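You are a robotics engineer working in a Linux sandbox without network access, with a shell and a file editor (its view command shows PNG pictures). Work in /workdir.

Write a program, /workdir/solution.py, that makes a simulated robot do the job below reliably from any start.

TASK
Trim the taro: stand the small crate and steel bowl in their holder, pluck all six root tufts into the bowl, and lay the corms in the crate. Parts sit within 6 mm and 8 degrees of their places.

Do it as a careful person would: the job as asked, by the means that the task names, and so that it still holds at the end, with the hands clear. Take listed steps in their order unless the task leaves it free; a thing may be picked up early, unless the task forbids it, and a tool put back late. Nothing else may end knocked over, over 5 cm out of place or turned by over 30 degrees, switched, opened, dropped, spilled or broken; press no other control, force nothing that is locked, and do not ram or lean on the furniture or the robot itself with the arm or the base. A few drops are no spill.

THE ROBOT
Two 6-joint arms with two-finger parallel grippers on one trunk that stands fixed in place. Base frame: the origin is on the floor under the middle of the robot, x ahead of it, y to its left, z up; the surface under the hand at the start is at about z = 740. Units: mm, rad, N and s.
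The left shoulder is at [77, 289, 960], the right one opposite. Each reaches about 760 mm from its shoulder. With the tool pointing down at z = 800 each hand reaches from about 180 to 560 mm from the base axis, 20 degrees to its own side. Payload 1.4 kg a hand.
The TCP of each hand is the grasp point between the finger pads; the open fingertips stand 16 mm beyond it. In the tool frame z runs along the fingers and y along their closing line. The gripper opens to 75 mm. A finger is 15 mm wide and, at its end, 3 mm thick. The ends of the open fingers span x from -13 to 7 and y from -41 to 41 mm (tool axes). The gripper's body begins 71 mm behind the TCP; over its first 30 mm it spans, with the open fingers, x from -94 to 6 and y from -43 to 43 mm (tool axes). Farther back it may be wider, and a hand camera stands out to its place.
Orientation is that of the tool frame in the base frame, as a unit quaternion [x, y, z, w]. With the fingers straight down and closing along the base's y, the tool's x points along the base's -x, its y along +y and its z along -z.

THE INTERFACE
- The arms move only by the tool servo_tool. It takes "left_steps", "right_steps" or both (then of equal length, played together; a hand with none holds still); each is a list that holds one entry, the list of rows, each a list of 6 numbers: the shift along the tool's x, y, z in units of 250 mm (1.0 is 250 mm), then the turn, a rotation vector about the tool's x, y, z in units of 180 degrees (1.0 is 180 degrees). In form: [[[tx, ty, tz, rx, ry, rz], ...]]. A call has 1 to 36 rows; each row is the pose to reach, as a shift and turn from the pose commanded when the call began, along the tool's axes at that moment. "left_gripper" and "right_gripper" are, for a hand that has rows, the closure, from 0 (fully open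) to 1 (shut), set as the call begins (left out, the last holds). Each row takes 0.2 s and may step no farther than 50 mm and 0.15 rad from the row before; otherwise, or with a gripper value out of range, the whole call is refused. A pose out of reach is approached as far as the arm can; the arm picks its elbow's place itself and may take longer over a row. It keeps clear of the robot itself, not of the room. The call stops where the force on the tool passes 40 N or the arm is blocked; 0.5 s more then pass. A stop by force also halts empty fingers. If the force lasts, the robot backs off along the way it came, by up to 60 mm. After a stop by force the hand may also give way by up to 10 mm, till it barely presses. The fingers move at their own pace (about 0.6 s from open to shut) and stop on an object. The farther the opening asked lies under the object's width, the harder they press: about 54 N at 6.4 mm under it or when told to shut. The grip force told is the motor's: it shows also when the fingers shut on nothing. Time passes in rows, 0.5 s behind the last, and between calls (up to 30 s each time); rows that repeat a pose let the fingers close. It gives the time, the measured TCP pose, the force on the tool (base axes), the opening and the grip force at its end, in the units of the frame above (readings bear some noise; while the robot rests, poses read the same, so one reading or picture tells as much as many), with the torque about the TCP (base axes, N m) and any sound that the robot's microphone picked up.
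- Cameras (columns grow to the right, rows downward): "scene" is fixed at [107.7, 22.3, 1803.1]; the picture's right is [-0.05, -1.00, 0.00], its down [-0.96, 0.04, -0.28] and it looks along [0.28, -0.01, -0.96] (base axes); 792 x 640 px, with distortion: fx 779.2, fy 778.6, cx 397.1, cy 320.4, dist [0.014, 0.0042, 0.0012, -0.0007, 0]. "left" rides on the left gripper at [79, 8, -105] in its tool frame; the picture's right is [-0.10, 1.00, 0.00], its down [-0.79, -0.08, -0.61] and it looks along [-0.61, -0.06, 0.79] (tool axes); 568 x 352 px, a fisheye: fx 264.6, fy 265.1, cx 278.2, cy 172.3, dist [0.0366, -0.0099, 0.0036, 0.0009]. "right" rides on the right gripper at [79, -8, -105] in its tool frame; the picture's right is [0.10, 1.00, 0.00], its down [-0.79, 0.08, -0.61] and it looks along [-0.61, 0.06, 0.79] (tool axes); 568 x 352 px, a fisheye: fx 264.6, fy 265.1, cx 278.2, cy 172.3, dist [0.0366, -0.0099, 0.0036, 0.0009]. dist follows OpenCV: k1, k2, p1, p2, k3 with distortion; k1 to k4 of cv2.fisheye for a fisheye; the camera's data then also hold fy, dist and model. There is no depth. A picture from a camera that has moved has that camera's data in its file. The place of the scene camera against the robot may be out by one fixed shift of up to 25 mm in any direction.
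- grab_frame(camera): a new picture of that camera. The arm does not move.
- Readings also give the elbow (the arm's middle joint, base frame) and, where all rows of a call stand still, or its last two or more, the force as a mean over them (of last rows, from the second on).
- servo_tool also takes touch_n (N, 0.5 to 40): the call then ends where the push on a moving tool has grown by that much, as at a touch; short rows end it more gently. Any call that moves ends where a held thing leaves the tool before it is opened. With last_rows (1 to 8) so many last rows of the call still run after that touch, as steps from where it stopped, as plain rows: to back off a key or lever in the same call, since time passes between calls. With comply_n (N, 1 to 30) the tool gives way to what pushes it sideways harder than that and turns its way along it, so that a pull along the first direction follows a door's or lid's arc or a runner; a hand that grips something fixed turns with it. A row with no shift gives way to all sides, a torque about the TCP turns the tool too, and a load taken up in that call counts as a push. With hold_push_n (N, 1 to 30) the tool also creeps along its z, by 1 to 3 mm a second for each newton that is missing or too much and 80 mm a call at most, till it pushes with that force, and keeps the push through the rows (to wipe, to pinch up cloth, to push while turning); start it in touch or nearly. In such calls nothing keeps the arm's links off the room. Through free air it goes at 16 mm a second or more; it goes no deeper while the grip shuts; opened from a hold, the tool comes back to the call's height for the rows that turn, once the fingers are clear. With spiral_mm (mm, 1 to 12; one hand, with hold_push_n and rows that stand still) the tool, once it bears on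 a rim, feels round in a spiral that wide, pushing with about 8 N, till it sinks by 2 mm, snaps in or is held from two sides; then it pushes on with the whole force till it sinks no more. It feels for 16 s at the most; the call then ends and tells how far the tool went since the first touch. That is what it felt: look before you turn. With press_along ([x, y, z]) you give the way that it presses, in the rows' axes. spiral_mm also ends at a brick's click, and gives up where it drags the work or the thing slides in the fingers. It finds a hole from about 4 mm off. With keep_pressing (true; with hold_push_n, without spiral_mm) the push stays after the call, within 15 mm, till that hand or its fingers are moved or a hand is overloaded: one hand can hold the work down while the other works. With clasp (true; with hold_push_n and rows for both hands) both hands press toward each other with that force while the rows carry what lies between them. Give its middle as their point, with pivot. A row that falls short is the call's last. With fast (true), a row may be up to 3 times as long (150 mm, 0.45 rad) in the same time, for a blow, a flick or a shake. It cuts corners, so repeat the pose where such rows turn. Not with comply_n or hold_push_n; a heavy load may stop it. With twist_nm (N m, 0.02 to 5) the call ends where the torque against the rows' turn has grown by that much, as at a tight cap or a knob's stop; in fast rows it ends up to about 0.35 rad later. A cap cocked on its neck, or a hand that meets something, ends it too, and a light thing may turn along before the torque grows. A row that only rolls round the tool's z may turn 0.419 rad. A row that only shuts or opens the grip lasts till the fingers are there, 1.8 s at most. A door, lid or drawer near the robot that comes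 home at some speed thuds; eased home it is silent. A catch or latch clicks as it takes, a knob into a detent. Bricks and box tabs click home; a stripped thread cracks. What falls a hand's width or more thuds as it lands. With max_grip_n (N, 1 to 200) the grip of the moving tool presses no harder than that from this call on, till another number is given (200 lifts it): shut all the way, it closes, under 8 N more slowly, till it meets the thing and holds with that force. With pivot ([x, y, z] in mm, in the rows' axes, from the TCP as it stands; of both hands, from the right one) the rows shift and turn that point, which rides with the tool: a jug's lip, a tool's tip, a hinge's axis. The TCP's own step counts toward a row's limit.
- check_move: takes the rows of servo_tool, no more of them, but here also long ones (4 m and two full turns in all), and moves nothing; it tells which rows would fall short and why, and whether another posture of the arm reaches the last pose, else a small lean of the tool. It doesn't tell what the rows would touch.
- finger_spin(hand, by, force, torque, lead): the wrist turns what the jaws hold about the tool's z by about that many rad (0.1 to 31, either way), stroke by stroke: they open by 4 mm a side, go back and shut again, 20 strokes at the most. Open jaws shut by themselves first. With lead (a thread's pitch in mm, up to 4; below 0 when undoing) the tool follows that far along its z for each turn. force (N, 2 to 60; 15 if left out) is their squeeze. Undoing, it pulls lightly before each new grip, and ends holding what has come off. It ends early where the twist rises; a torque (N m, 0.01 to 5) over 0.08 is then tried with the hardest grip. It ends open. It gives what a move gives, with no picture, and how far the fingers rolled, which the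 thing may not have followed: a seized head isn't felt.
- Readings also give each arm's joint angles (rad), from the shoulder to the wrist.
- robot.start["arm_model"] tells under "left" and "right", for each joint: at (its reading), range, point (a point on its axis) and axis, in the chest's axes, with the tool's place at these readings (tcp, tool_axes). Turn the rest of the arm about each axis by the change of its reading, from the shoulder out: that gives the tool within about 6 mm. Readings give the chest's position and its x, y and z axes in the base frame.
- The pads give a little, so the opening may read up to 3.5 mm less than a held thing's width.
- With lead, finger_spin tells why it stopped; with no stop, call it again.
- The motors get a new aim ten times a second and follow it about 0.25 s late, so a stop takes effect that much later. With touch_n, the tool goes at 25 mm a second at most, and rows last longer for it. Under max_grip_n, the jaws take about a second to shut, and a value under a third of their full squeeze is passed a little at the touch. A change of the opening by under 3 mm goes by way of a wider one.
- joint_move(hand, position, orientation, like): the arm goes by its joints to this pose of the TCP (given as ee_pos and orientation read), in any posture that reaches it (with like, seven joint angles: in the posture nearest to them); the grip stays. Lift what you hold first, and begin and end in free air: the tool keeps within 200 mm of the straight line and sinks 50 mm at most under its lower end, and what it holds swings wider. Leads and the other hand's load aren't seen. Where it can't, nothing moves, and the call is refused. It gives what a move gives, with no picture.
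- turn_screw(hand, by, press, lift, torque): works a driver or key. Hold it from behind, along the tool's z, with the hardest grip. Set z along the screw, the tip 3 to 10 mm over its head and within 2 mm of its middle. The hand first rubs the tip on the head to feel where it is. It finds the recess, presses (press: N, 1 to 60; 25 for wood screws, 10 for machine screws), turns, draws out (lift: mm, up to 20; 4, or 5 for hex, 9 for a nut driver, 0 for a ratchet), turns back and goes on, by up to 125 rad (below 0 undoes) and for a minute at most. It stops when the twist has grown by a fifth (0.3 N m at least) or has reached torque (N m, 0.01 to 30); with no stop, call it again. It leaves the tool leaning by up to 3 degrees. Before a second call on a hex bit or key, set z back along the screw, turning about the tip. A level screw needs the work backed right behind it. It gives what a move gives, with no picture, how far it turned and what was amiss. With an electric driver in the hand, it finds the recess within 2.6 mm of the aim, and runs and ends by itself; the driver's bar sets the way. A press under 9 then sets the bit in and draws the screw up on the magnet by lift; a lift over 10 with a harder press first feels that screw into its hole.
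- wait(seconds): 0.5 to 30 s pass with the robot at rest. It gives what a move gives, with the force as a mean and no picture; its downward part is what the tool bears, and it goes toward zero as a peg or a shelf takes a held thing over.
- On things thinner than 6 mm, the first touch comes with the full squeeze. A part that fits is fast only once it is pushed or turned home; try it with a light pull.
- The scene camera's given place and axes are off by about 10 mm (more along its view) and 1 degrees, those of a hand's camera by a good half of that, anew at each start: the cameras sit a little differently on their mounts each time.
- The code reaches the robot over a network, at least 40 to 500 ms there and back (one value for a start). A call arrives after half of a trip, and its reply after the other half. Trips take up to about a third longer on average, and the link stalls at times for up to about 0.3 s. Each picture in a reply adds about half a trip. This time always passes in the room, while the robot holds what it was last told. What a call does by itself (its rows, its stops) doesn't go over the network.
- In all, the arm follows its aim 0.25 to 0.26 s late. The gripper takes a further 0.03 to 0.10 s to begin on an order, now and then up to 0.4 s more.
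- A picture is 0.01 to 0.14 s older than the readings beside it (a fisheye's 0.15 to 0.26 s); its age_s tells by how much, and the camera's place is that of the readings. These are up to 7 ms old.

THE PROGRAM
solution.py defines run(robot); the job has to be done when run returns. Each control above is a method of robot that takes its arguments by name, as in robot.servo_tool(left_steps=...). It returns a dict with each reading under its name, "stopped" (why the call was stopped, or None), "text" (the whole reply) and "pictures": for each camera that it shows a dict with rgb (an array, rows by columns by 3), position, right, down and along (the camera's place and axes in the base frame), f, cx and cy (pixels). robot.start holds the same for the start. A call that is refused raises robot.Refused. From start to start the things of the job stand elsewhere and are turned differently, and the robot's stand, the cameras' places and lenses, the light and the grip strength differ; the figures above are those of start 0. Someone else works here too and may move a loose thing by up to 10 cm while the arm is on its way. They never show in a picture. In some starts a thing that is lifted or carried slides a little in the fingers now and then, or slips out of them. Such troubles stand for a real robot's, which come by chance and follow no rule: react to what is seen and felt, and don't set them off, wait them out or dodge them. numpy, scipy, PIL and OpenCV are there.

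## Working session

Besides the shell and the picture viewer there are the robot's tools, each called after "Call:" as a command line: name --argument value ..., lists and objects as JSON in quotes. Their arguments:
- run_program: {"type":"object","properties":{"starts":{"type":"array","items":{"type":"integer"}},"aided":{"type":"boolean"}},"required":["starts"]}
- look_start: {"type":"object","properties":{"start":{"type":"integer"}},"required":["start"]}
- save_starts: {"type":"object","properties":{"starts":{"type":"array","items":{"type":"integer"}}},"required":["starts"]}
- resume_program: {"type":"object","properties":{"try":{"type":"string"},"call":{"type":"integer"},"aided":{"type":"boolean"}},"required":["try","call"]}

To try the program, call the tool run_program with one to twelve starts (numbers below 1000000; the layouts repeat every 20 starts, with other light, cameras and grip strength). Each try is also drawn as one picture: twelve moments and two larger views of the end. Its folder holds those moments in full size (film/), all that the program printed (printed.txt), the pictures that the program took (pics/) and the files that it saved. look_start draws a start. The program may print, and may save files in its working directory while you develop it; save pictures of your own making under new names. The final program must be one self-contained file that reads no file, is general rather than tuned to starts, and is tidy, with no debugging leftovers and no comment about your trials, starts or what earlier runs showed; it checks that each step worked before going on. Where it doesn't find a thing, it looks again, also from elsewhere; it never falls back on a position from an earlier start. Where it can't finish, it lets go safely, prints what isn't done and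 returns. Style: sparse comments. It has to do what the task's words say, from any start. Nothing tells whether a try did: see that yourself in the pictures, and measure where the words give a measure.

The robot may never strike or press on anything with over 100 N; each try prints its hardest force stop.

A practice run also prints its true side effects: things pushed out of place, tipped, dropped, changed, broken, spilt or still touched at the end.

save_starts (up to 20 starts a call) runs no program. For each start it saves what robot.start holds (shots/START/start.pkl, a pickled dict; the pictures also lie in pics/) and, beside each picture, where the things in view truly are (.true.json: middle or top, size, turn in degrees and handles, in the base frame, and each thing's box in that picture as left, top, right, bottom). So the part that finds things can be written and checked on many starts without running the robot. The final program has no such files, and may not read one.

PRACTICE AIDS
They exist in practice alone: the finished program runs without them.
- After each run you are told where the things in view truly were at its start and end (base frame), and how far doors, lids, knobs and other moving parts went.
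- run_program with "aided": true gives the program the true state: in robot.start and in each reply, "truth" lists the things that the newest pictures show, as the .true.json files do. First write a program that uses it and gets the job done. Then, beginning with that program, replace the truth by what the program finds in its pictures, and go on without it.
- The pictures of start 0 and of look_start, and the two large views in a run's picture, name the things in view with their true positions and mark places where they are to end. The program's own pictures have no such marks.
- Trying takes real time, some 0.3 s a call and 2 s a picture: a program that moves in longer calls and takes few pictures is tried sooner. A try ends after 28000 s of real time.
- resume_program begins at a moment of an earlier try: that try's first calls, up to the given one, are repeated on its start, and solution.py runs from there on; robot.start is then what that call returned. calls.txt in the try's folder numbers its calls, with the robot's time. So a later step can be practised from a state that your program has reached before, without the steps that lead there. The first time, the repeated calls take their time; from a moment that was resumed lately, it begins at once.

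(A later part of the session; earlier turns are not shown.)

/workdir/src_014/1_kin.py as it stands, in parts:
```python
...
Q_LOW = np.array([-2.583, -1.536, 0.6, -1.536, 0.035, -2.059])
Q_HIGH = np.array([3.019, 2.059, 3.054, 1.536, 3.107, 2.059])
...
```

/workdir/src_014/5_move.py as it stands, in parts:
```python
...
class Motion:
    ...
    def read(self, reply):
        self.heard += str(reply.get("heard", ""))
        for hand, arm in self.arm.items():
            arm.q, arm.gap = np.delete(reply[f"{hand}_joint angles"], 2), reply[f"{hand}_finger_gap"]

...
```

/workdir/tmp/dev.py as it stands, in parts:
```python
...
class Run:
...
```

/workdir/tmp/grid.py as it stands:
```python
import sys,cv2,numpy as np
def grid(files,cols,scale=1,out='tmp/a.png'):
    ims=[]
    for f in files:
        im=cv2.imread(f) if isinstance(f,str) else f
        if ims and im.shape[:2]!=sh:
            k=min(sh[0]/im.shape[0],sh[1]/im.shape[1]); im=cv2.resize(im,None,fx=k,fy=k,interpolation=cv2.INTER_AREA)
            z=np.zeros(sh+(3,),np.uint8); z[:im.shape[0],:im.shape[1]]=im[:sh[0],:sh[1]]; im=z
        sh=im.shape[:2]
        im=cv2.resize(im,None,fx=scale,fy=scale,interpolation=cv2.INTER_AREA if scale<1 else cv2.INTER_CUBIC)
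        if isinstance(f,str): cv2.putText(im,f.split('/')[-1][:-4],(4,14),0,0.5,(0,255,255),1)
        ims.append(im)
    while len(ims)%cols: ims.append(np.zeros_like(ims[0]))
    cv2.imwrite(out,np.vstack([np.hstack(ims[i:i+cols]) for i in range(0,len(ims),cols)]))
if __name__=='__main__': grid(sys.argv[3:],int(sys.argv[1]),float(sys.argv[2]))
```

```bash
cd /workdir && cat src/4_find.py; cat build.py; cat tmp/sb.sh; cat dev/log.py
```

```text
# ---------------------------------------------------------------- finding things

def dark_on_light(view, side):
    inner, outer = np.maximum(side(view.blue, -2), side(view.blue, -4)), np.minimum(side(view.blue, 2), side(view.blue, 4))
    return view.blue, 10, (inner < 75) & (outer - inner > 25) & (side(view.clear, -3) * side(view.clear, 3) > 0.99)


def brown_on_any(view, side):
    inner, outer = side(view.blueness, -3), side(view.blueness, 3)
    fits = (inner < -0.03) & (outer - inner > 0.08) & (outer > -0.17)
    return view.blueness, 0.04, fits & (side(view.clear, -2) * side(view.clear, 2) > 0.99)


def lip_on_any(view, side):
    """The bowl's rim, which is lighter or greyer than what lies outside it."""
    fits = (np.abs(side(view.blueness, -3)) < 0.15) & (side(view.grey, -2) > 45)
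    return view.lip, 8, fits & (side(view.clear, -3) * side(view.clear, 3) > 0.99)


def crate_outline(view, T, above):
    outline = box_outline(CRATE, inv(T)[:3, 3])
    return outline[:, apply(view.T @ T, outline[0])[:, 2] > above]


def bowl_outline(*_):
    outward = circle(1.0, count=90)
    return np.array([circle(BOWL_RIM, BOWL_HEIGHT, 90), np.cross(UP, outward), outward])


def corm_outline(_, T):
    axes = np.array([CORM_LONG, CORM_SHORT, CORM_SHORT])
    eye = inv(T)[:3, 3] / axes
    a = unit(np.cross(eye, [0.3, 0.5, 0.1]))
    ring = circle(np.sqrt(1 - 1 / (eye @ eye)), count=40) @ [a, np.cross(unit(eye), a), np.zeros(3)]
    return np.array([(ring + eye / (eye @ eye)) * axes, unit(np.cross(eye, ring) * axes), unit(ring * axes)])


def fit_pose(views, T, *how):
    x, share, _ = fit_outline(views, lambda v, x: inv(v.T) @ T @ twist(x), *how)
    return T @ twist(x), share


def fit_vessel(views, thing, T, free=False):
    """Pose of the crate or the bowl near T, on level ground or else free, and the share of its outline found."""
    outline, kind, turn = bowl_outline, lip_on_any, 1e-4
    if isinstance(thing, Crate):
        outline, kind, turn = partial(crate_outline, above=(TABLE_Z + RIM_HEIGHT + 3) * free), dark_on_light, 0.1
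    cov = spread([10, 10, 6], [0.06, 0.06, turn], 0.3) if free else spread([15, 15, 1], [0.004, 0.004, turn], 0.3)
    return fit_pose(views, T, outline, kind, cov, (14, 8, 5, 3, 3))


def fit_corm(views, T, held=False):
    """Pose of a corm near T, on level ground or else held, and the share of its outline found."""
    def fit(start, cov):
        return fit_pose(views, start, corm_outline, brown_on_any, cov, (7, 5, 4, 4), lambda view: 2 * view.scale(T[:3, 3]))

    if held:
        aside = 8 * np.array([[0, 0], [1, 0], [-1, 0], [0, 1], [0, -1]]) @ views[0].T[:3, :2].T
        fits = [fit(start, spread(6, [1e-3, 0.3, 0.3], 0.7)) for start in shift(aside) @ T]
    else:
        turns = rz(heading(T) + np.array([0, 1.05, -1.05]))
        fits = [fit(start, spread([15, 15, 1.5], [1e-3, 0.05, 0.7], 0.7)) for start in shift(T[:3, 3]) @ turns]
    return max(fits, key=lambda found: found[1])


def root_score(views, P, corm_at=None):
    """How much balls at the points P look like a tuft, leaving out views in which the corm hides them."""
    total, weight = 0.0, 0.1
    for view in views:
        scale, uv = view.scale(P.mean(0)), view.project(P)
        rows, columns = np.indices((41, 41)) - 20
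        disc = np.clip((TUFT_RADIUS * scale - np.hypot(rows, columns) * 2) / 3 + 0.5, 0, 1).astype(np.float32)
        roots, clear = (cv2.filter2D(cv2.resize(image, None, fx=0.5, fy=0.5, interpolation=cv2.INTER_AREA), -1, disc / disc.sum())
                        for image in (view.roots * view.clear, view.clear))
        w = sample(view.clear, uv) * scale ** 2
        if corm_at is not None:
            w = w * np.clip(2 * (unit(P - corm_at) @ unit(view.eye - corm_at)) + 1.3, 0, 1)
        total, weight = total + w * sample(roots, uv / 2 - 0.25), weight + w * sample(clear, uv / 2 - 0.25)
    return total / weight


def fit_tuft(views, guess, corm_at=None):
    """Place of a tuft near a guess, on a corm or else on level ground, and its score."""
    P = guess + np.column_stack(combos(*[np.arange(-10, 10.1)] * 3))
    score = root_score(views, P, corm_at)
    if corm_at is None:
        liked = score - 0.003 * (P[:, 2] - guess[2]) ** 2
    else:
        liked = score - 0.0005 * (norm(P - corm_at) - TUFT_OUT - 1) ** 2
    return np.average(P, 0, np.exp((liked - liked.max()) / 0.01)), score[liked.argmax()]


def find_tuft(views, corm):
    """Sets where the corm's tuft is, or None."""
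    around, up = combos(np.arange(0, 2 * np.pi, 0.15), np.arange(-0.35, 1.57, 0.12))
    P = corm.at + TUFT_OUT * np.c_[np.cos(up) * np.cos(around), np.cos(up) * np.sin(around), np.sin(up)]
    at, score = fit_tuft(views, P[np.argmax(root_score(views, P, corm.at) + 0.08 * np.sin(up))], corm.at)
    corm.tuft = apply(inv(corm.T), at) if score > Tuft.sure else None
    return score


def cover(view, image, vessel, z, radius, spare):
    """The fewest discs at height z in a vessel that cover what an image marks there, but for a spare area."""
    x, y = combos(*[np.arange(-120, 120.1, 1.5)] * 2)
    P = apply(vessel.T, np.c_[x, y, np.full(len(x), z)])
    P = P[vessel.holds(P) & (sample(image, view.project(P)) > 0.4)].astype(np.float32)
    centres, uncovered = np.zeros((0, 3)), len(P)
    while uncovered * 1.5 ** 2 > spare and len(centres) < CORM_COUNT:
        centres = cv2.kmeans(P, len(centres) + 1, None, (cv2.TERM_CRITERIA_MAX_ITER, 30, 0), 8, cv2.KMEANS_PP_CENTERS)[2]
        uncovered = (cdist(P, centres).min(1) > radius).sum()
    return centres


def tufts_in(view, bowl):
    """Places of the tufts that a steep view shows in the bowl."""
    return cover(view, blur(view.roots, 1.5), bowl, TUFT_RADIUS + 2, TUFT_RADIUS + 4.5, 158)


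def corms_in(view, vessel):
    """The corms that a steep view shows in the crate or the bowl."""
    skin = view.brown * view.clear * (blur(view.roots, 4) < 0.2)
    places = shift(cover(view, skin, vessel, CRATE_FLOOR + CORM_SHORT - 1, CORM_LONG + 3, 950))
    return [Corm(T @ rz(heading(fit_corm([view], T)[0]))) for T in places]


def best_views(views, p, radius, count=4):
    rated = [(view.shows(p, radius) ** 2 * view.scale(p) * unit(view.eye - p)[2], view) for view in views]
    return [view for worth, view in sorted(rated, key=lambda r: -r[0])[:count] if worth > 0.05]


def disc(radius, z=0.0):
    return np.vstack([circle(r, z, int(r) + 4) for r in np.arange(radius, 0, -6.0)])


class Survey(Plan):
    """Finds the things on the table in a set of views."""

    def __init__(self, views, holder):
        super().__init__(views)
        self.holder = holder
        self.cells = np.dstack([self.x, self.y, np.full_like(self.x, TABLE_Z)])
        self.on_holder = apply(inv(holder), self.cells)
        self.allowed = box_distance(self.on_holder, *TABLE_TOP) < 1
        self.unexplained = {view: view.clear.copy() for view in views}

    def card(self):
        terms = []
        for z in (14, 40):
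            light = self.layer(TABLE_Z + z, lambda v: 1.0 * (is_steel(v) & (v.grey > 90)) - is_table(v))
            x, half = z * np.tan(CARD_LEAN), CARD_WIDTH / 2
            terms += [(light, np.linspace([x, -half + 8, 0], [x, half - 8, 0], 40)),
                      (-light / 2, np.array([[x, s * (half + d), 0] for s in (-1, 1) for d in (8, 14, 20)]))]
        terms.append((self.layer(TABLE_Z, is_table), np.linspace([-9, -half, 0], [-9, half, 0], 40)))
        behind = (self.on_holder[..., 0] > PLATE[0] / 2 - 10) & self.allowed
        score, T = self.best(terms, heading(self.holder) + np.radians(np.arange(-24, 25, 2)), behind)
        return Card(T @ shift(-5, 0, 0), CARD_WIDTH + 20) if score > 0.45 else Card(self.holder @ shift(100, 0, 0), 600)

    def leave_out(self, card):
        self.allowed &= box_distance(apply(inv(card.T), self.cells), [300, 0, 0], [300, card.width / 2, 9]) > 0

    def crate(self):
        low, high = (self.layer(TABLE_Z + z, lambda v: signed(v.blue < 70)) for z in (0, CRATE[2]))
        terms = [(high, rectangle(CRATE, -5)), (high, rectangle(CRATE, -25)), (low, rectangle(CRATE, -8)),
                 (-high, rectangle(CRATE, 14)), (-low, rectangle(CRATE, 14))]
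        return self.best(terms, np.radians(np.arange(0, 180, 5)), self.allowed)

    def bowl(self):
        z = TABLE_Z + BOWL_HEIGHT
        inside = self.layer(z, lambda v: signed((v.blueness < 0.13) & (v.grey > 25)))
        edge = self.layer(z, lambda v: np.clip((cv2.dilate(v.lip, np.ones((5, 5))) - cv2.erode(v.lip, np.ones((5, 5)))) / 40, 0, 1))
        terms = [(inside, disc(BOWL_RIM - 6)), (-inside / 2, circle(BOWL_RIM + 12)), (2 * edge, circle(BOWL_RIM)),
                 (-edge, circle(BOWL_RIM + 16)), (-edge, circle(BOWL_RIM - 14))]
        return self.best(terms, [0.0], self.allowed)

    def vessel_near(self, kind, T):
        """Pose of the crate or the bowl near T, which may be perched on the holder, and the share of its outline found."""
        views, free = best_views(self.views, T[:3, 3] + 60 * UP, 90), self.off_plate(T[:3, 3]) < 45
        starts = [T] + [T @ shift(0, 0, 12) @ rz(a) @ rx(0.2) @ rz(-a) for a in np.arange(6) * np.pi / 3] * int(free)
        best = (T, 0)
        for start in starts:
            if views and best[1] < 0.55:
                best = max(best, fit_vessel(views, kind(T), start, free), key=lambda fit: fit[1])
        note('  vessel',kind.name,'share %.2f'%best[1],best[0][:3,3]) #dev
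        return best

    def vessel(self, kind, last):
        """The crate or the bowl, where it was seen last or else anywhere; None if it isn't in sight."""
        if last:
            T, share = self.vessel_near(kind, shift(*last.at[:2], self.ground(last.at)) @ rz(heading(last.T)))
            if share > 0.45:
                return kind(T)
        score, T = self.crate() if kind is Crate else self.bowl()
        T, share = self.vessel_near(kind, T)
        return kind(T) if share > 0.3 and score + share > 0.6 else None

    def off_plate(self, p):
        return box_distance(apply(inv(self.holder), p)[:2], 0.0, PLATE[:2] / 2)

    def ground(self, p):
        return TABLE_Z + PLATE[2] * (self.off_plate(p) < 0)

    def explain(self, spheres):
        for view, (*p, radius) in itertools.product(self.views, spheres):
            u, v = view.project(p)
            cv2.circle(self.unexplained[view], (int(u), int(v)), int(1.1 * (radius + 4) * view.scale(p)), 0, -1)

    def peaks(self, z, feature, radius, least, outside):
        """Points at height z over the ground, outside some vessels, where discs of a feature are not yet explained."""
        allowed = self.allowed & ~np.any([vessel.holds(self.cells) for vessel in outside], 0)
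        for _ in range(12):
            score, T = self.best([(self.layer(TABLE_Z + z, feature, self.unexplained.get), disc(radius))], [0.0], allowed)
            if score < least:
                return
            allowed &= norm(self.cells - T[:3, 3]) > radius + 8
            yield np.r_[T[:2, 3], self.ground(T[:3, 3]) + z]

    def corms(self, crate, bowl, inside):
        """The corms that are known to be inside the crate or the bowl, and those outside."""
        found, shares = list(inside), dict.fromkeys(inside, 2.0)
        self.explain(np.vstack([balls(bowl.at + 30 * UP, 41)] + [moved(corm.T, corm.spheres) for corm in inside]))
        for p in self.peaks(CORM_SHORT - 2, lambda v: v.brown, 18, 0.55, [crate, bowl]):
            views = best_views(self.views, p, 35, 3)
            T, share = fit_corm(views, shift(p)) if views else (None, 0)
            if share > 0.3 and all(norm(T[:3, 3] - other.at) > 32 for other in found):
                found.append(Corm(T))
                shares[found[-1]] = share
                find_tuft(views, found[-1])
                self.explain(moved(T, found[-1].spheres))
        return sorted(found, key=shares.get, reverse=True)[:CORM_COUNT]

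    def tufts(self, crate, bowl):
        """The tufts that lie loose outside the bowl, the clearest first."""
        found = []
        for p in self.peaks(TUFT_RADIUS, lambda v: v.roots, 8, 0.3, [bowl]):
            views = best_views(self.views, p, 15, 3)
            at, score = fit_tuft(views, p + CRATE_FLOOR * crate.holds(p) * UP) if views else (None, 0)
            if score > 0.33:
                found.append((score, Tuft(shift(at))))
                self.explain(balls(at, TUFT_RADIUS + 2))
        return [tuft for _, tuft in sorted(found, key=lambda f: -f[0])]
"""python build.py [dev file ...]: joins src/*.py into solution.py; with dev files, appends them."""
import sys,glob
parts=[open(f).read() for f in sorted(glob.glob('/workdir/src/[1-9]_*.py'))]
text=''.join(parts)
if len(sys.argv)==1:
    text=''.join(l for l in text.splitlines(True) if not l.rstrip().endswith('#dev'))
else:
    text+=''.join('\n\n'+open(f).read() for f in sys.argv[1:])
compile(text,'solution.py','exec')
open('/workdir/solution.py','w').write(text)
print(len(text.splitlines()),'lines')
for d in runs/$1_*; do echo -n "${d#runs/}: "; grep -E "SETBACK|FAULT drop|anew|Trace|thud" $d/dev.txt | cut -c1-100 | sed 's/SETBACK//; s/ slipped from.*/ slipped/' | tr '\n' ';' | sed 's/\[\([0-9]*\) [0-9]*s\]/\1/g; s/  */ /g'; echo; done
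import pickle, time, traceback
np.set_printoptions(precision=2,suppress=True,linewidth=200)
LOG=[]; VIEWS=[]; TXT=open('dev.txt','w'); NOW=[0.0,0]; TRUTH={}
def note(*a):
    print('[%d %.0fs]'%(NOW[1],NOW[0]),*a,file=TXT); TXT.flush()
    if a[0]=='SETBACK':
        NOW.append(1)
        if len(NOW)>2+13: raise RuntimeError('too many setbacks')
class Proxy:
    def __init__(s,robot):
        s._r=robot; s.start=robot.start; s.Refused=robot.Refused; s.last=robot.start
    def __getattr__(s,name):
        f=getattr(s._r,name)
        def call(**kw):
            rep=f(**kw); NOW[1]+=1
            if 'time' in rep: NOW[0]=rep['time']; s.last=rep
            if rep.get('truth'): TRUTH['now']=rep['truth']
            LOG.append((name,kw,{k:v for k,v in rep.items() if k not in('pictures','text')}))
            if rep.get('stopped') or any('out of reach' in k for k in rep): note('STOP',rep['text'][:300])
            for k in rep:
                if 'sound' in k or 'hear' in k: note('SOUND',k,rep[k])
            return rep
        return call
keep=('hand','posture','gap','f','c','k','T','beside','call','truth','tool')
class Light:
    def __init__(s,v): vars(s).update({k:getattr(v,k) for k in keep}); s.clear=v.clear>.5
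_snap=Motion.snap
def snap(self,hand,*a,**k):
    v=_snap(self,hand,*a,**k); v.call=NOW[1]; v.truth=LOG[-1][2].get('truth'); v.tool=self.tool(hand); VIEWS.append(v)
    if len(VIEWS)>40: VIEWS[-40]=Light(VIEWS[-40])
    return v
Motion.snap=snap
def dump(job):
    pickle.dump({'log':LOG,'start':{k:v for k,v in job.robot.start.items() if k!='pictures'},'cal':{k:v for k,v in vars(job.cal).items()},
      'views':[dict({k:getattr(v,k) for k in keep},clear=np.packbits(v.clear>.5)) for v in VIEWS]},open('log.pkl','wb'))

def gauge(job):
    c=[t['centre'] for t in job.robot.start.get('truth') or [] if t['name']=='taro corm' and t['size'][0]==65]
    return job.cal.holder()@inv(shift(c[0][0]+170,c[0][1]-42,740)) if c else None
def check(job,thing,view):
    W=gauge(job)
    if W is None or not view.truth: return
    def err(name,p):
        ts=[t for t in view.truth if t['name']==name]
        if not ts: return 'unseen'
        t=min(ts,key=lambda t:norm(apply(W,t['centre'])-p)); return '%s yaw %.0f tilt %s'%((p-apply(W,t['centre'])).round(1),np.degrees(wrap(heading(thing.T)-heading(W)-np.radians(t['yaw']+90*(thing.name=='crate')),np.pi)),t['tilt'])
    name,z={'crate':('small crate',37.5),'bowl':('steel bowl',31.5),'corm':('taro corm',0),'tuft':('root tuft',0)}[thing.name]
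    note('    truth err',thing.name,err(name,apply(thing.T,[0,0,z])),*(['tuft',err('root tuft',apply(thing.T,thing.tuft))] if getattr(thing,'tuft',None) is not None else []))
_settle=Motion.settle
def settle(self,hand,T,*a,**k):
    n=NOW[1]; e0=norm((self.tool(hand)-T)[:3,3]); e=_settle(self,hand,T,*a,**k); note('    settle %.1f -> %.1f in %d'%(e0,e,NOW[1]-n)); return e
Motion.settle=settle
def run(robot):
    job=Job(Proxy(robot))
    import builtins; out=builtins.print
    globals()['print']=lambda *a,**k: None if a and a[0]=='Setback:' else out(*a,**k)
    try:
        job.work(); job.finish(); print("; ".join(job.left_to_do()) or "Done.")
    except Exception: note(traceback.format_exc()); print(traceback.format_exc()[-500:])
    finally: dump(job)
```

```bash
cd /workdir && cat src/2_view.py
```

```text
# ---------------------------------------------------------------- pictures

def nominal_mount(hand):
    s = SIDE[hand]
    right, along = unit([-0.098 * s, 0.995, 0.0]), unit([-0.608, -0.06 * s, 0.7915])
    down = unit(np.cross(along, right))
    return pose([79, 8 * s, -105], np.column_stack([np.cross(down, along), down, along]))


def hidden(P):
    """Which points, given in a hand camera's frame, lie outside its picture or behind the open fingers."""
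    u, v = np.moveaxis(unit(P[..., :2]) * np.arctan2(norm(P[..., :2]), P[..., 2])[..., None], -1, 0)
    return (np.abs(u) > 0.85) | (v < -0.6) | (v > 0.3) | ((v > -0.19) & (np.abs(u) > 0.2))


def sample(image, uv):
    flat = np.asarray(uv, np.float32).reshape(-1, 2)
    padded = np.pad(flat, ((0, -len(flat) % 512 + 512), (0, 0))).reshape(-1, 512, 2)
    return cv2.remap(image, padded, None, cv2.INTER_LINEAR).ravel()[:len(flat)].reshape(uv.shape[:-1])


def blur(image, sigma):
    return cv2.GaussianBlur(np.asarray(image, np.float32), (0, 0), sigma)


class View:
    """A picture of a hand's fisheye camera; T is the camera's pose."""

    def __init__(self, picture, hand, posture, gap, gain):
        self.hand, self.posture, self.gap = hand, posture, gap
        self.rgb = np.ascontiguousarray(picture["rgb"])
        self.f = np.array([picture["f"], picture.get("fy", picture["f"])], float)
        self.c = np.array([picture["cx"], picture["cy"]], float)
        self.k = np.asarray(picture["dist"], float)
        self.T = np.eye(4)
        self.clear = np.ones(self.rgb.shape[:2], np.float32)
        self.develop(gain)

    def develop(self, gain):
        red, green, blue = cv2.split(blur(self.rgb * gain, 0.7))
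        self.blue, self.grey, self.chroma = blue, (red + green + blue) / 3, blue - red
        self.blueness = self.chroma / (blue + red + 20)
        self.lip = self.chroma - self.grey
        self.brown = ((self.blueness < -0.12) & (red > 1.08 * green) & (red < 2.2 * green)).astype(np.float32)

    @cached_property
    def roots(self):
        """From 0 to 1, how much each pixel looks like a tuft: brownish and full of fine detail."""
        light, disc = np.log(blur(self.rgb[..., :2].mean(-1), 0.5) + 12), cv2.getStructuringElement(cv2.MORPH_ELLIPSE, (5, 5))
        detail = blur(cv2.morphologyEx(light, cv2.MORPH_CLOSE, disc) - cv2.morphologyEx(light, cv2.MORPH_OPEN, disc), 1.0)
        return np.clip((detail - 0.06) / 0.12, 0, 1) * np.clip(8 * blur(self.brown, 3.0), 0, 1)

    def pixels(self, P):
        r = np.hypot(P[..., 0], P[..., 1]) + 1e-9
        t = np.arctan2(r, P[..., 2])
        s, k = np.minimum(t * t, 2.0), self.k
        t = t * (1 + s * (k[0] + s * (k[1] + s * (k[2] + s * k[3]))))
        return P[..., :2] * (t / r)[..., None] * self.f + self.c

    def project(self, P):
        return self.pixels((np.asarray(P, float) - self.eye) @ self.T[:3, :3])

    def rays(self, uv):
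        want = (np.asarray(uv, float) - self.c) / self.f
        m = want
        for _ in range(5):
            t = norm(m)[..., None] + 1e-9
            d = np.concatenate([m * np.sin(t) / t, np.cos(t)], -1)
            m = m + want - (self.pixels(d) - self.c) / self.f
        return d @ self.T[:3, :3].T

    def on_plane(self, uv, z):
        d = self.rays(uv)
        return self.eye + d * ((z - self.eye[2]) / np.minimum(d[..., 2], -1e-3))[..., None]

    @property
    def eye(self):
        return self.T[:3, 3]

    def scale(self, p):
        """Pixels per millimetre at a point."""
        return self.f[0] / norm(np.asarray(p) - self.eye)

    def shows(self, p, radius):
        """Share of a ball that the picture shows."""
        a = np.linspace(0, 2 * np.pi, 12, endpoint=False)
        ring = np.c_[np.cos(a), np.sin(a)] * radius * self.scale(p)
        return sample(self.clear, self.project(p) + np.vstack([ring, ring / 2])).mean()

    def mask_robot(self, mount, centres, radii):
        """Marks the lens's rim, the own gripper and the given spheres as hidden."""
        rows, columns = np.indices(self.grey.shape)
        clear = (np.hypot(columns - self.c[0], rows - self.c[1]) < 1.1 * self.f[0]).astype(np.uint8)
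        body = np.column_stack(combos([-94, 8], np.linspace(-45, 45, 7), [-66, -110]))
        slices = [f for z in ((16, 3), (3, -13), (-13, -32), (-32, -45, -58, -68)) for f in finger_points(self.gap, z)]
        for part in slices + [body]:
            uv = self.pixels(apply(inv(mount), part)).round().astype(np.int32)
            cv2.fillConvexPoly(clear, cv2.convexHull(uv), 0)
        for uv, r, d in zip(self.project(centres), radii + 5, norm(centres - self.eye)):
            if d > r and np.abs(uv).max() < 900:
                cv2.circle(clear, (int(uv[0]), int(uv[1])), int(1.1 * self.f[0] * np.arcsin(r / d)), 0, -1)
        self.clear = cv2.erode(clear, np.ones((5, 5), np.uint8)).astype(np.float32)


def steel_on_table(view, side):
    inner = (side(view.blueness, -2) + side(view.blueness, -3)) / 2
    outer = (side(view.blueness, 2) + side(view.blueness, 3)) / 2
    fits = (np.abs(inner) < 0.16) & (outer - inner > 0.15) & (outer > 0.12) & (side(view.grey, -3) > 70)
    return view.chroma, 8, fits & (side(view.clear, -3) * side(view.clear, 3) > 0.99)


def finger_on_light(view, side):
    inner, outer = side(view.blue, -2), side(view.blue, 3)
    return view.blue, 15, (inner < 115) & (outer > 115) & (outer - inner > 50)


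def find_edges(view, uv, normals, reach, kind):
    """Searches along normals for edges of a kind; gives their offsets in pixels and where it found one."""
    steps = np.arange(-reach - 4, reach + 5)
    at = uv[:, None] + steps[None, :, None] * normals[:, None]
    profiles = {}

    def side(image, offset):
        if id(image) not in profiles:
            profiles[id(image)] = sample(image, at)
        return profiles[id(image)][:, 4 + offset:len(steps) - 4 + offset]

    signal, least, fits = kind(view, side)
    slope = {o: side(signal, o + 1) - side(signal, o - 1) for o in range(-2, 3)}
    peak = fits & (slope[0] >= slope[-1]) & (slope[0] >= slope[1])
    score = np.where(peak, slope[0] * (1 - 0.3 * np.abs(steps[4:-4]) / reach), 0)
    rows, best = np.arange(len(uv)), score.argmax(1)
    weights = np.maximum([slope[o][rows, best] for o in slope], 0) + 1e-6
    return steps[best + 4] + np.arange(-2, 3) @ weights / weights.sum(0), score[rows, best] > least


def match_outline(view, T, outline, reach, kind):
    """Model points (placed by T in the camera's frame) that have an edge near, with those edges."""
    P, along, outward = outline
    uv = view.pixels(apply(T, P))
    normals = unit(view.pixels(apply(T, P + along)) - uv)[:, ::-1] * [-1, 1]
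    normals *= np.sign(((view.pixels(apply(T, P + outward)) - uv) * normals).sum(1))[:, None]
    offsets, found = find_edges(view, uv, normals, reach, kind)
    return P[found], (uv + offsets[:, None] * normals)[found], normals[found], (sample(view.clear, uv) > 0.5).sum()


def fit_outline(views, place, outline, kind, cov, reaches, grain=lambda view: 1.0):
    """Fits x (a small shift and turn, and the edges' bias) to the edges in some views.

    place(view, x) is the model's pose in the camera's frame, outline(view, T) its edge points,
    and grain(view) the pixels in one unit of the reaches and the bias.
    Gives x, the share of the outline that lies on edges, and the weighted equations [J | r].
    """
    x, prior = np.zeros(7), np.linalg.inv(cov)
    nudges = np.diag([0.1, 0.1, 0.1, 1e-3, 1e-3, 1e-3, 0.1])
    for reach in reaches:
        matches = [match_outline(v, place(v, x), outline(v, place(v, x)), int(np.ceil(reach * grain(v))), kind) for v in views]

        def misfit(x):
            return np.concatenate([((v.pixels(apply(place(v, x), P)) - edges) * normals).sum(1) / grain(v) + x[6]
                                   for v, (P, edges, normals, _) in zip(views, matches)])

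        for tolerance in np.array([1.0, 0.7, 0.5, 0.5]) * max(reach / 3, 0.8):
            r = misfit(x)
            J = np.column_stack([(misfit(x + d) - r) / d.max() for d in nudges])
            w = 1 / (1 + (r / tolerance) ** 2) / (2.5 * tolerance)
            A = J * w[:, None]
            x = x - np.linalg.solve(A.T @ A + prior, A.T @ (r * w) + prior @ x)
    r = misfit(x)
    return x, (np.abs(r) < 1.5).sum() / max(sum(m[3] for m in matches), 30), np.c_[A, r * w]


def spread(shift_mm, turn_rad, bias=0.4):
    return np.diag(np.r_[np.broadcast_to(shift_mm, 3), np.broadcast_to(turn_rad, 3), bias] ** 2)


def segment(a, b, outward, spacing=5.0):
    a, b = np.asarray(a, float), np.asarray(b, float)
    P = np.linspace(a, b, int(norm(b - a) / spacing) + 2)[1:-1]
    return np.array([P, np.tile(unit(b - a), (len(P), 1)), np.tile(outward, (len(P), 1))])


def box_outline(size, eye):
    """Silhouette of a box that stands on its origin."""
    middle, parts = UP * size[2] / 2, [np.zeros((3, 0, 3))]
    for i, j, k in ((0, 1, 2), (1, 2, 0), (2, 0, 1)):
        for a, b in itertools.product(np.outer([-1, 1], np.eye(3)[i]), np.outer([-1, 1], np.eye(3)[j])):
            edge, half = middle + (a + b) * size / 2, np.eye(3)[k] * size / 2
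            if ((eye - edge) @ a) * ((eye - edge) @ b) < 0:
                parts.append(segment(edge - half, edge + half, unit(a + b)))
    return np.concatenate(parts, 1)


def finger_outline(view, _):
    parts = []
    for s in (-1, 1):
        z = np.arange(13, -43, -3.0)
        front, back, thick = finger_edges(z)
        draft = np.interp(-z, [-5, 10, 25, 45], [0, 0.7, 1.65, 2.25])
        for P, outward in ((np.c_[front, s * (view.gap / 2 + thick), z], s), (np.c_[back, s * (view.gap / 2 + draft), z], -s)):
            if outward == s or view.gap > 20:
                parts.append([P, unit(np.gradient(P, axis=0)), np.tile([0, outward, 0], (len(P), 1))])
        parts.append(np.tile(np.array([[7.5, s * (view.gap / 2 + 0.8), 16], [0, 1, 0], [1, 0, 0]])[:, None], (1, 3, 1)))
    return np.concatenate(parts, 1)


class Plan:
    """Maps of the table, seen from above and merged over several views."""
    CELL = 5.0

    def __init__(self, views):
        self.views, self.sights = views, {}
        self.x, self.y = np.meshgrid(np.arange(130, 1000, self.CELL), np.arange(-850, 850, self.CELL), indexing="ij")

    def layer(self, z, feature, known=lambda view: view.clear):
        """Mean of a feature on the plane at height z, steep views counting most; zero where none shows it."""
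        total, weight = 0.0, 0.02
        for view in self.views:
            if (view, z) not in self.sights:
                P = np.dstack([self.x, self.y, np.full_like(self.x, z)])
                self.sights[view, z] = view.project(P).astype(np.float32), ((view.eye[2] - z) / norm(P - view.eye)).clip(0, 1) ** 3
            uv, steep = self.sights[view, z]
            w = sample(known(view), uv) * steep
            total, weight = total + w * sample(np.asarray(feature(view), np.float32), uv), weight + w
        return (total / weight).astype(np.float32)

    def score(self, layer, points, yaw):
        """Mean of a layer over a pattern of points, for each place of the pattern."""
        cells = (apply(rz(yaw), points)[:, :2] / self.CELL).round().astype(int)
        r = np.abs(cells).max()
        kernel = np.zeros((2 * r + 1, 2 * r + 1), np.float32)
        np.add.at(kernel, tuple((cells + r).T), 1 / len(cells))
        return cv2.filter2D(layer, -1, kernel, borderType=cv2.BORDER_CONSTANT)

    def best(self, terms, yaws, allowed=True):
        """Pose on the table with the highest mean score over terms of (layer, points)."""
        found = []
        for yaw in yaws:
            score = np.where(allowed, sum(self.score(*term, yaw) for term in terms) / len(terms), -1)
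            cell = np.unravel_index(score.argmax(), score.shape)
            found.append((score[cell], shift(self.x[cell], self.y[cell], TABLE_Z) @ rz(yaw)))
        return max(found, key=lambda f: f[0])


def rectangle(size, grow=0.0, z=0.0):
    a, b = size[0] / 2 + grow, size[1] / 2 + grow
    corners = [[a, b, z], [-a, b, z], [-a, -b, z], [a, -b, z]]
    return np.vstack([np.linspace(p, q, int(norm(np.subtract(q, p)) / 7), endpoint=False)
                      for p, q in zip(corners, corners[1:] + corners[:1])])


def circle(radius, z=0.0, count=48):
    a = np.linspace(0, 2 * np.pi, count, endpoint=False)
    return np.c_[radius * np.cos(a), radius * np.sin(a), np.full(count, z)]


def is_table(view):
    return (view.blueness > 0.13) & (view.blue > 60)


def is_steel(view):
    return (np.abs(view.blueness + 0.02) < 0.14) & (view.grey > 60)


def signed(mask):
    return 2.0 * mask - 1


# ---------------------------------------------------------------- calibration

class Calibration:
    """Learns from views of the holder where it stands and how each arm differs from its readings.

    An arm's terms: its base's pose, joint offsets, camera mount, backlash, sag and edge bias.
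    """
    MEAN = np.r_[np.zeros(18), -0.0028, np.full(5, -0.0008), 0, 0.001, 0.001, 0.009, 0.012, 0, 0]
    SIGMA = np.r_[[10] * 3, [0.02] * 3, [0.05] * 6, [2.5] * 3, [0.006] * 3, [0.0007] * 6,
                  0.001, 0.001, 0.003, 0.005, 0.005, 0.005, 0.4]
    TERMS = {"left": slice(3, 34), "right": slice(34, 65)}
    NOISE = spread(0.7, 0.0018, 0.1)

    def __init__(self):
        self.mean = np.r_[np.zeros(3), self.MEAN, self.MEAN]
        self.sigma = np.r_[30, 30, 0.1, self.SIGMA, self.SIGMA]
        self.x, self.cov = self.mean.copy(), np.diag(self.sigma ** 2)
        self.mount = {hand: nominal_mount(hand) for hand in SIDE}
        self.gain = {hand: np.ones(3) for hand in SIDE}
        self.holder_guess, self.table_edge, self.sightings = None, None, []

    def holder(self, x=None):
        x = self.x if x is None else x
        return self.holder_guess @ shift(x[0], x[1], 0) @ rz(x[2])

    def camera(self, hand, posture, x=None):
        p = (self.x if x is None else x)[self.TERMS[hand]]
        q, push, torque = posture
        base = shift(shoulder(hand)) @ twist(p[:6]) @ shift(-shoulder(hand))
        return base @ fk(hand, q + p[6:12] + p[18:24] * push + p[24:30] * torque) @ self.mount[hand] @ twist(p[12:18])

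    def tool(self, hand, posture):
        return self.camera(hand, posture) @ inv(self.mount[hand])

    def offset(self, hand, q, push=0.0):
        """What the joints must read beyond q for the tool to truly stand at fk(q)."""
        offset, torque = np.zeros(6), gravity_torque(hand, q)
        T = goal = fk(hand, q)
        for _ in range(4):
            T = T @ inv(self.tool(hand, (ik(hand, T)[0], push, torque))) @ goal
            offset = ik(hand, T)[0] - q
        return offset

    def fit_fingers(self, hand, views):
        """Sets the camera's place on the hand from where it sees the fingers."""
        fits = []
        for view in views:
            view.clear.fill(1)
        for start in nominal_mount(hand) @ shift(*combos([-8, 0, 8], [-8, 0, 8], [-12, 0, 12])):
            x, share, _ = fit_outline(views, lambda v, x: inv(start @ twist(x)), finger_outline, finger_on_light,
                                      spread([4, 4, 8], 0.009, 0.3), (22, 14, 8, 5, 3, 3))
            fits.append((share, start @ twist(x)))
        self.mount[hand] = max(fits, key=lambda fit: fit[0])[1]
        note('fingers',hand,'%.2f'%max(f[0] for f in fits),untwist(inv(nominal_mount(hand))@self.mount[hand])[:3]) #dev
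        for view in views:
            view.mask_robot(self.mount[hand], *view.beside)

    def find_holder(self, views):
        plan = Plan(views)
        steel = plan.layer(TABLE_Z, lambda v: 1.0 * is_steel(v) - is_table(v))
        inside = np.vstack([rectangle(PLATE, -g) for g in (20, 40, 60)])
        score, T = plan.best([(steel, inside), (-steel, rectangle(PLATE, 20))], np.radians(np.arange(-30, 31, 3)))
        if score > 0.4:
            self.holder_guess = T
        return score > 0.4

    def balance(self, hand, views):
        """Sets the camera's colours so that the holder looks grey."""
        colours = []
        for view in views:
            uv = view.project(apply(self.holder(), rectangle(PLATE, -55)))
            steel = sample(view.clear * is_steel(view), uv) > 0.9
            colours += list(np.column_stack([sample(c, uv) for c in cv2.split(blur(view.rgb, 1))])[steel])
        if len(colours) > 30:
            self.gain[hand] = 1 / np.median(colours / np.mean(colours, 1, keepdims=True), 0)
        for view in views:
            view.develop(self.gain[hand])

    def landmarks(self, _, T):
        parts = [box_outline(PLATE, inv(T)[:3, 3])]
        if self.table_edge is not None:
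            parts.append(segment(*self.table_edge, [1.0, 0, 0], 12.0))
        return np.concatenate(parts, 1)

    def find_table_edge(self, views):
        """Adds the table's near edge, where its steel trim meets the top, to the landmarks."""
        points = []
        for view in views:
            T = inv(view.T) @ self.holder()
            for x in range(-340, -170, 40):
                edges = match_outline(view, T, segment([x, -500, 0], [x, 500, 0], [1.0, 0, 0], 20), 25, steel_on_table)[1]
                points.append(apply(inv(self.holder()), view.on_plane(edges, TABLE_Z)))
        x, y, _ = np.vstack(points).T
        near = np.abs(x - np.median(x)) < 10
        if near.sum() > 100:
            a, b = least_squares(lambda p: p[0] + p[1] * y[near] - x[near], [np.median(x), 0], loss="cauchy", f_scale=0.5).x
            self.table_edge = [a - 550 * b, -550, 0], [a + 550 * b, 550, 0]

    def deviation(self, hand, posture, seen, x):
        T = inv(seen) @ inv(self.holder(x)) @ self.camera(hand, posture, x)
        return np.r_[untwist(T), x[self.TERMS[hand]][-1]]

    def linearise(self, hand, posture, seen):
        at, J = self.deviation(hand, posture, seen, self.x), np.zeros((7, len(self.x)))
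        for i in [0, 1, 2, *range(len(self.x))[self.TERMS[hand]]]:
            step = np.eye(len(self.x))[i] * 1e-4
            J[:, i] = (self.deviation(hand, posture, seen, self.x + step) - at) / 1e-4
        return J, at - J @ self.x

    def locate(self, view, learn=True):
        """Sets the view's pose from its posture and the landmarks in it."""
        hand = view.hand
        guess = inv(self.holder()) @ self.camera(hand, view.posture)
        J, _ = self.linearise(hand, view.posture, guess)
        cov = J @ self.cov @ J.T + self.NOISE * 2
        blur_px = np.sqrt(np.trace(cov[3:6, 3:6])) * view.f[0] + np.sqrt(np.trace(cov[:3, :3]))
        reaches = [r for r in (36, 24, 14, 8) if r < 2.5 * blur_px] + [5, 3, 3]
        x, share, equations = fit_outline([view], lambda v, x: inv(guess @ twist(x)), self.landmarks,
                                          steel_on_table, cov, reaches)
        view.T = self.holder() @ guess @ twist(x)
        if learn and len(equations) > 40:
            R = np.linalg.qr(equations, mode="r")[:7]
            A, c = R[:, :7], R[:, 7] - R[:, 6] * x[6]
            white = np.linalg.inv(np.linalg.cholesky(np.eye(7) + A @ self.NOISE @ A.T))
            self.sightings.append({"at": (hand, view.posture, guess @ twist(x)), "A": white @ A, "c": white @ c})
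            self.solve()
        return share

    def solve(self):
        for _ in range(3):
            H = np.diag(self.sigma ** -2.0)
            g = H @ self.mean
            for s in self.sightings:
                if "J" not in s or len(self.sightings) <= 16:
                    J, at = self.linearise(*s["at"])
                    s["J"], s["r"] = s["A"] @ J, s["A"] @ at + s["c"]
                misfit = ((s["J"] @ self.x + s["r"]) ** 2).sum()
                w = 1 / (1 + misfit / 40) if s.setdefault("rounds", 0) else 1.0
                s["rounds"] += 1
                H, g = H + w * s["J"].T @ s["J"], g - w * s["J"].T @ s["r"]
            self.cov = np.linalg.inv(H)
            self.x = self.cov @ g

    def learn(self, views):
        """Learns from the first views and fixes the holder's place; False if the views do not agree."""
        for hand in SIDE:
            own = [view for view in views if view.hand == hand]
            self.fit_fingers(hand, own)
            self.balance(hand, own)
        for view in views:
            self.locate(view)
        shares = [self.locate(view, learn=False) for view in views]
        self.find_table_edge(views)
        self.mean[:3], self.sigma[:3] = self.x[:3], [0.01, 0.01, 1e-4]
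        note('learnt share %.2f'%np.median(shares),[self.x[t][12:15] for t in self.TERMS.values()]) #dev
        return np.median(shares) > 0.3 and all(norm(self.x[terms][12:15]) < 5.5 for terms in self.TERMS.values())
```

```bash
cd /workdir && awk -F'[][ ]' '$2>=130 && $2<=152' runs/015_start51/dev.txt | cut -c1-200; cat > tmp/q51.py <<'E'
exec(open('/workdir/tmp/dev.py').read())
r=Run('015_start51')
for i in range(138,150):
    n,kw,rep=r.log[i]
    if 'left_joint angles' in rep: print(i+1,n,np.round(np.delete(rep['left_joint angles'],2),3),np.round(rep['left_ee_pos']),np.round(rep['left_ft_force']),rep.get('stopped'),[k for k in rep if 'reach' in k])
print(Q_LOW,Q_HIGH)
E
python tmp/q51.py
```

```text
[130 303s]   in bowl 1 after 0
[130 303s] STEP 0 5 6
[132 307s]   refit corm 1 share 0.88 [-0.37  1.05  0.14]
[132 307s]   tuft score 0.73
[134 312s]   refit corm 1 share 0.88 [ 0.38 -1.85  0.12]
[134 312s]   refit corm 2 share 0.89 [-0.05 -1.01  0.03]
[134 312s]   tuft score 0.72
[137 317s]     settle 1.9 -> 1.5 in 2
[138 318s]   shut right corm 24.2
[139 320s]   meet cost 2.0 [460.  80. 875.] 1.4 1.1333333333333333 2.0 0.25 0.3 [ 0.13  0.65  2.48 -1.37  0.51 -0.6 ]
[142 331s]   held share 0.72 [-3.2   2.93 -2.49  0.   -0.05  0.1 ]
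[147 339s]     settle 16.3 -> 17.1 in 4
[147 339s] SETBACK something keeps the fingers from the corm
[150 352s]   lay right cost 2.2 [-134.  298.   21.] lean 34
[151 356s]     settle 1.6 -> 1.6 in 0
139 servo_tool [-0.49  0.01  1.81  1.41  1.58 -0.  ] [244. 401. 986.] [ 2. -0.  1.] None []
140 servo_tool [-0.49  0.01  1.81  1.41  1.58 -0.  ] [244. 401. 986.] [2. 1. 1.] None []
141 servo_tool [-0.04  0.61  2.58 -1.34  0.35 -0.67] [426. 167. 854.] [1. 1. 1.] None []
143 servo_tool [ 0.11  0.76  2.49 -1.53  0.49 -0.56] [442. 120. 838.] [0. 2. 1.] None []
144 servo_tool [ 0.12  0.76  2.49 -1.53  0.49 -0.56] [442. 119. 838.] [-1.  2.  2.] None []
145 servo_tool [ 0.12  0.76  2.49 -1.52  0.49 -0.56] [441. 117. 837.] [-1.  0.  1.] None []
146 servo_tool [ 0.12  0.76  2.49 -1.52  0.48 -0.56] [441. 118. 837.] [-1.  0.  1.] None []
147 servo_tool [ 0.12  0.76  2.49 -1.52  0.48 -0.56] [441. 118. 837.] [-1.  0.  1.] None []
148 servo_tool [ 0.03  0.73  2.54 -1.52  0.41 -0.6 ] [431. 146. 839.] [ 1. -2. -3.] None []
149 servo_tool [-0.23 -0.21  2.47  0.07  0.77 -0.42] [386. 268. 939.] [ 2.  0. -1.] None []
150 servo_tool [-0.5   0.01  1.82  1.41  1.58 -0.01] [243. 402. 984.] [-3. -0. -1.] None []
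[-2.58 -1.54  0.6  -1.54  0.04 -2.06] [3.02 2.06 3.05 1.54 3.11 2.06]
```

```bash
cd /workdir && grep -nE "STEP|SETBACK|lay |meet|tuft score" runs/015_start49/dev.txt | sed -n 1,60p | cut -c1-170; cat tmp/meet.py
```

```text
39:[104 222s] STEP 0 6 6
41:[107 232s]   tuft score 0.76
44:[109 237s]   tuft score 0.77
47:[112 242s]   meet cost 3.6 [280. -80. 950.] 1.4 1.1333333333333333 0.5 0.25 -0.3 [ 0.58  0.4   2.41 -1.11  0.43  0.51]
54:[122 264s]   lay left cost 3.1 [-156.  -54.   21.] lean 17
58:[132 292s] STEP 0 5 6
60:[134 297s]   tuft score 0.79
63:[136 301s]   tuft score 0.76
66:[142 310s]   meet cost 3.7 [280. -80. 910.] 1.9 1.1333333333333333 1.0 0.25 -0.6 [ 0.62  0.49  2.47 -1.14  0.54  0.67]
73:[152 334s]   lay left cost 4.0 [-156.   34.   21.] lean 17
77:[162 363s] STEP 0 4 6
79:[164 370s]   tuft score 0.78
82:[166 373s]   tuft score 0.74
85:[171 380s]   meet cost 3.4 [280. -80. 950.] 1.4 1.1333333333333333 0.5 0.25 -0.3 [ 0.61  0.36  2.52 -1.26  0.57  0.35]
92:[182 405s]   lay left cost 3.8 [-156.  122.   21.] lean 17
96:[192 433s] STEP 0 3 6
98:[194 437s]   tuft score 0.77
101:[196 440s]   tuft score 0.81
104:[202 448s]   meet cost 3.4 [280. -80. 910.] 1.9 1.1333333333333333 0.5 0.0 -0.6 [ 0.66  0.32  2.48 -0.84  0.6   0.01]
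111:[213 477s]   lay left cost 6.2 [-156. -142.   21.] lean 9
115:[223 503s] STEP 0 2 6
117:[225 510s]   tuft score 0.70
118:[225 510s] SETBACK no free pose to grip the tuft at
122:[244 546s] STEP 0 2 6
124:[246 553s]   tuft score 0.65
125:[246 553s] SETBACK no free pose to grip the tuft at
129:[265 589s] STEP 0 2 6
131:[268 598s]   tuft score 0.87
134:[270 602s]   tuft score 0.86
137:[274 608s]   lay left cost 6.9 [-156. -230.   21.] lean 0
140:[279 623s]   tuft score 0.81
141:[279 623s] STEP 0 2 6
143:[282 633s]   tuft score 0.85
146:[284 637s]   tuft score 0.85
149:[289 644s]   meet cost 3.4 [280. -80. 910.] 1.9 1.1333333333333333 0.5 0.0 -0.6 [ 0.69  0.22  2.51 -0.72  0.72 -0.01]
156:[299 670s]   lay left cost 5.9 [-156.  254.   21.] lean 17
160:[310 697s] STEP 0 1 6
162:[312 701s]   tuft score 0.86
165:[314 706s]   tuft score 0.83
168:[319 713s]   meet cost 3.4 [280. -80. 910.] 1.9 1.1333333333333333 0.5 0.0 -0.6 [ 0.65  0.34  2.51 -0.92  0.6   0.26]
175:[329 738s]   lay left cost 6.0 [-156. -230.   21.] lean 17
179:[339 764s] STEP 0 0 6
186:[348 782s]   lay left cost 4.0 [30. 80. 29.] lean 9
189:[358 804s] STEP 0 0 5
196:[366 821s]   lay right cost 6.9 [30. 14. 36.] lean 17
199:[373 839s] STEP 0 0 4
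206:[381 860s]   lay left cost 4.9 [ 30. 146.  29.] lean 9
209:[388 877s] STEP 0 0 3
216:[398 896s]   lay left cost 6.8 [-30. 146.  36.] lean 9
219:[405 913s] STEP 0 0 2
226:[413 929s]   lay left cost 5.9 [-30.  80.  29.] lean 0
229:[420 945s] STEP 0 0 1
236:[427 959s]   lay left cost 6.8 [-30.  14.  36.] lean 9
239:[434 975s] STEP 0 0 0
243:[452 1009s] STEP 0 0 0
exec(open('/workdir/tmp/dev.py').read())
note=lambda *a:None
class J(Job):
    def __init__(j,hx,hy):
        j.plan=plan=Planner(); plan.floor=TABLE_Z; H=shift(hx,hy,TABLE_Z)
        j.cal=Calibration(); j.cal.holder_guess=H; j.arm={h:Arm(h) for h in SIDE}; j.in_bowl=np.zeros((0,3))
        j.crate=Crate(H@shift(FRAME_AT)); j.bowl=Bowl(H@shift(RING_AT)); plan.things+=[Holder(H),Card(H@shift(100,0,0),600),j.crate,j.bowl]
rng=np.random.default_rng(1)
if __name__=='__main__':
  for hx,hy in ((620,-70),(420,30),(520,-170)):
   for tilt in (0.3,0.8,1.5,1.9):
    for rep in range(2):
        j=J(hx,hy)
        for k in range(5): c=Corm(shift(hx-170,hy-190+k*76+ (k>1)*76,760)); c.tuft=UP*34; j.plan.things.append(c)
        c=Corm(shift(hx-170,hy-38,760)@rz(rng.uniform(0,6.28))); c.tuft=apply(rx(tilt),UP*34); j.plan.things.append(c)
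        G,cost=tuft_grips(c); cost=j.rate_grips('right',c,G,cost,48)
        if not np.isfinite(cost).any(): print(hx,hy,tilt,'no grip'); continue
        G=G[cost.argmin()]; j.plan.things.remove(c); r=j.arm['right']; r.gap=24; r.carry(c,inv(G)@c.T); t=time.time()
        s='%d %d tilt %.1f grip %.1f lean %.0f out %s'%(hx,hy,tilt,cost.min(),np.degrees(lean(G)),unit(r.hold[:3,:3]@c.tuft))
        try: T,g=j.meeting(); print(s,'meet',T[:3,3],'inland %.0f'%j.plan.inland((T@r.hold)[:3,3]),'%.1fs'%(time.time()-t))
        except Setback as e: print(s,e)
```

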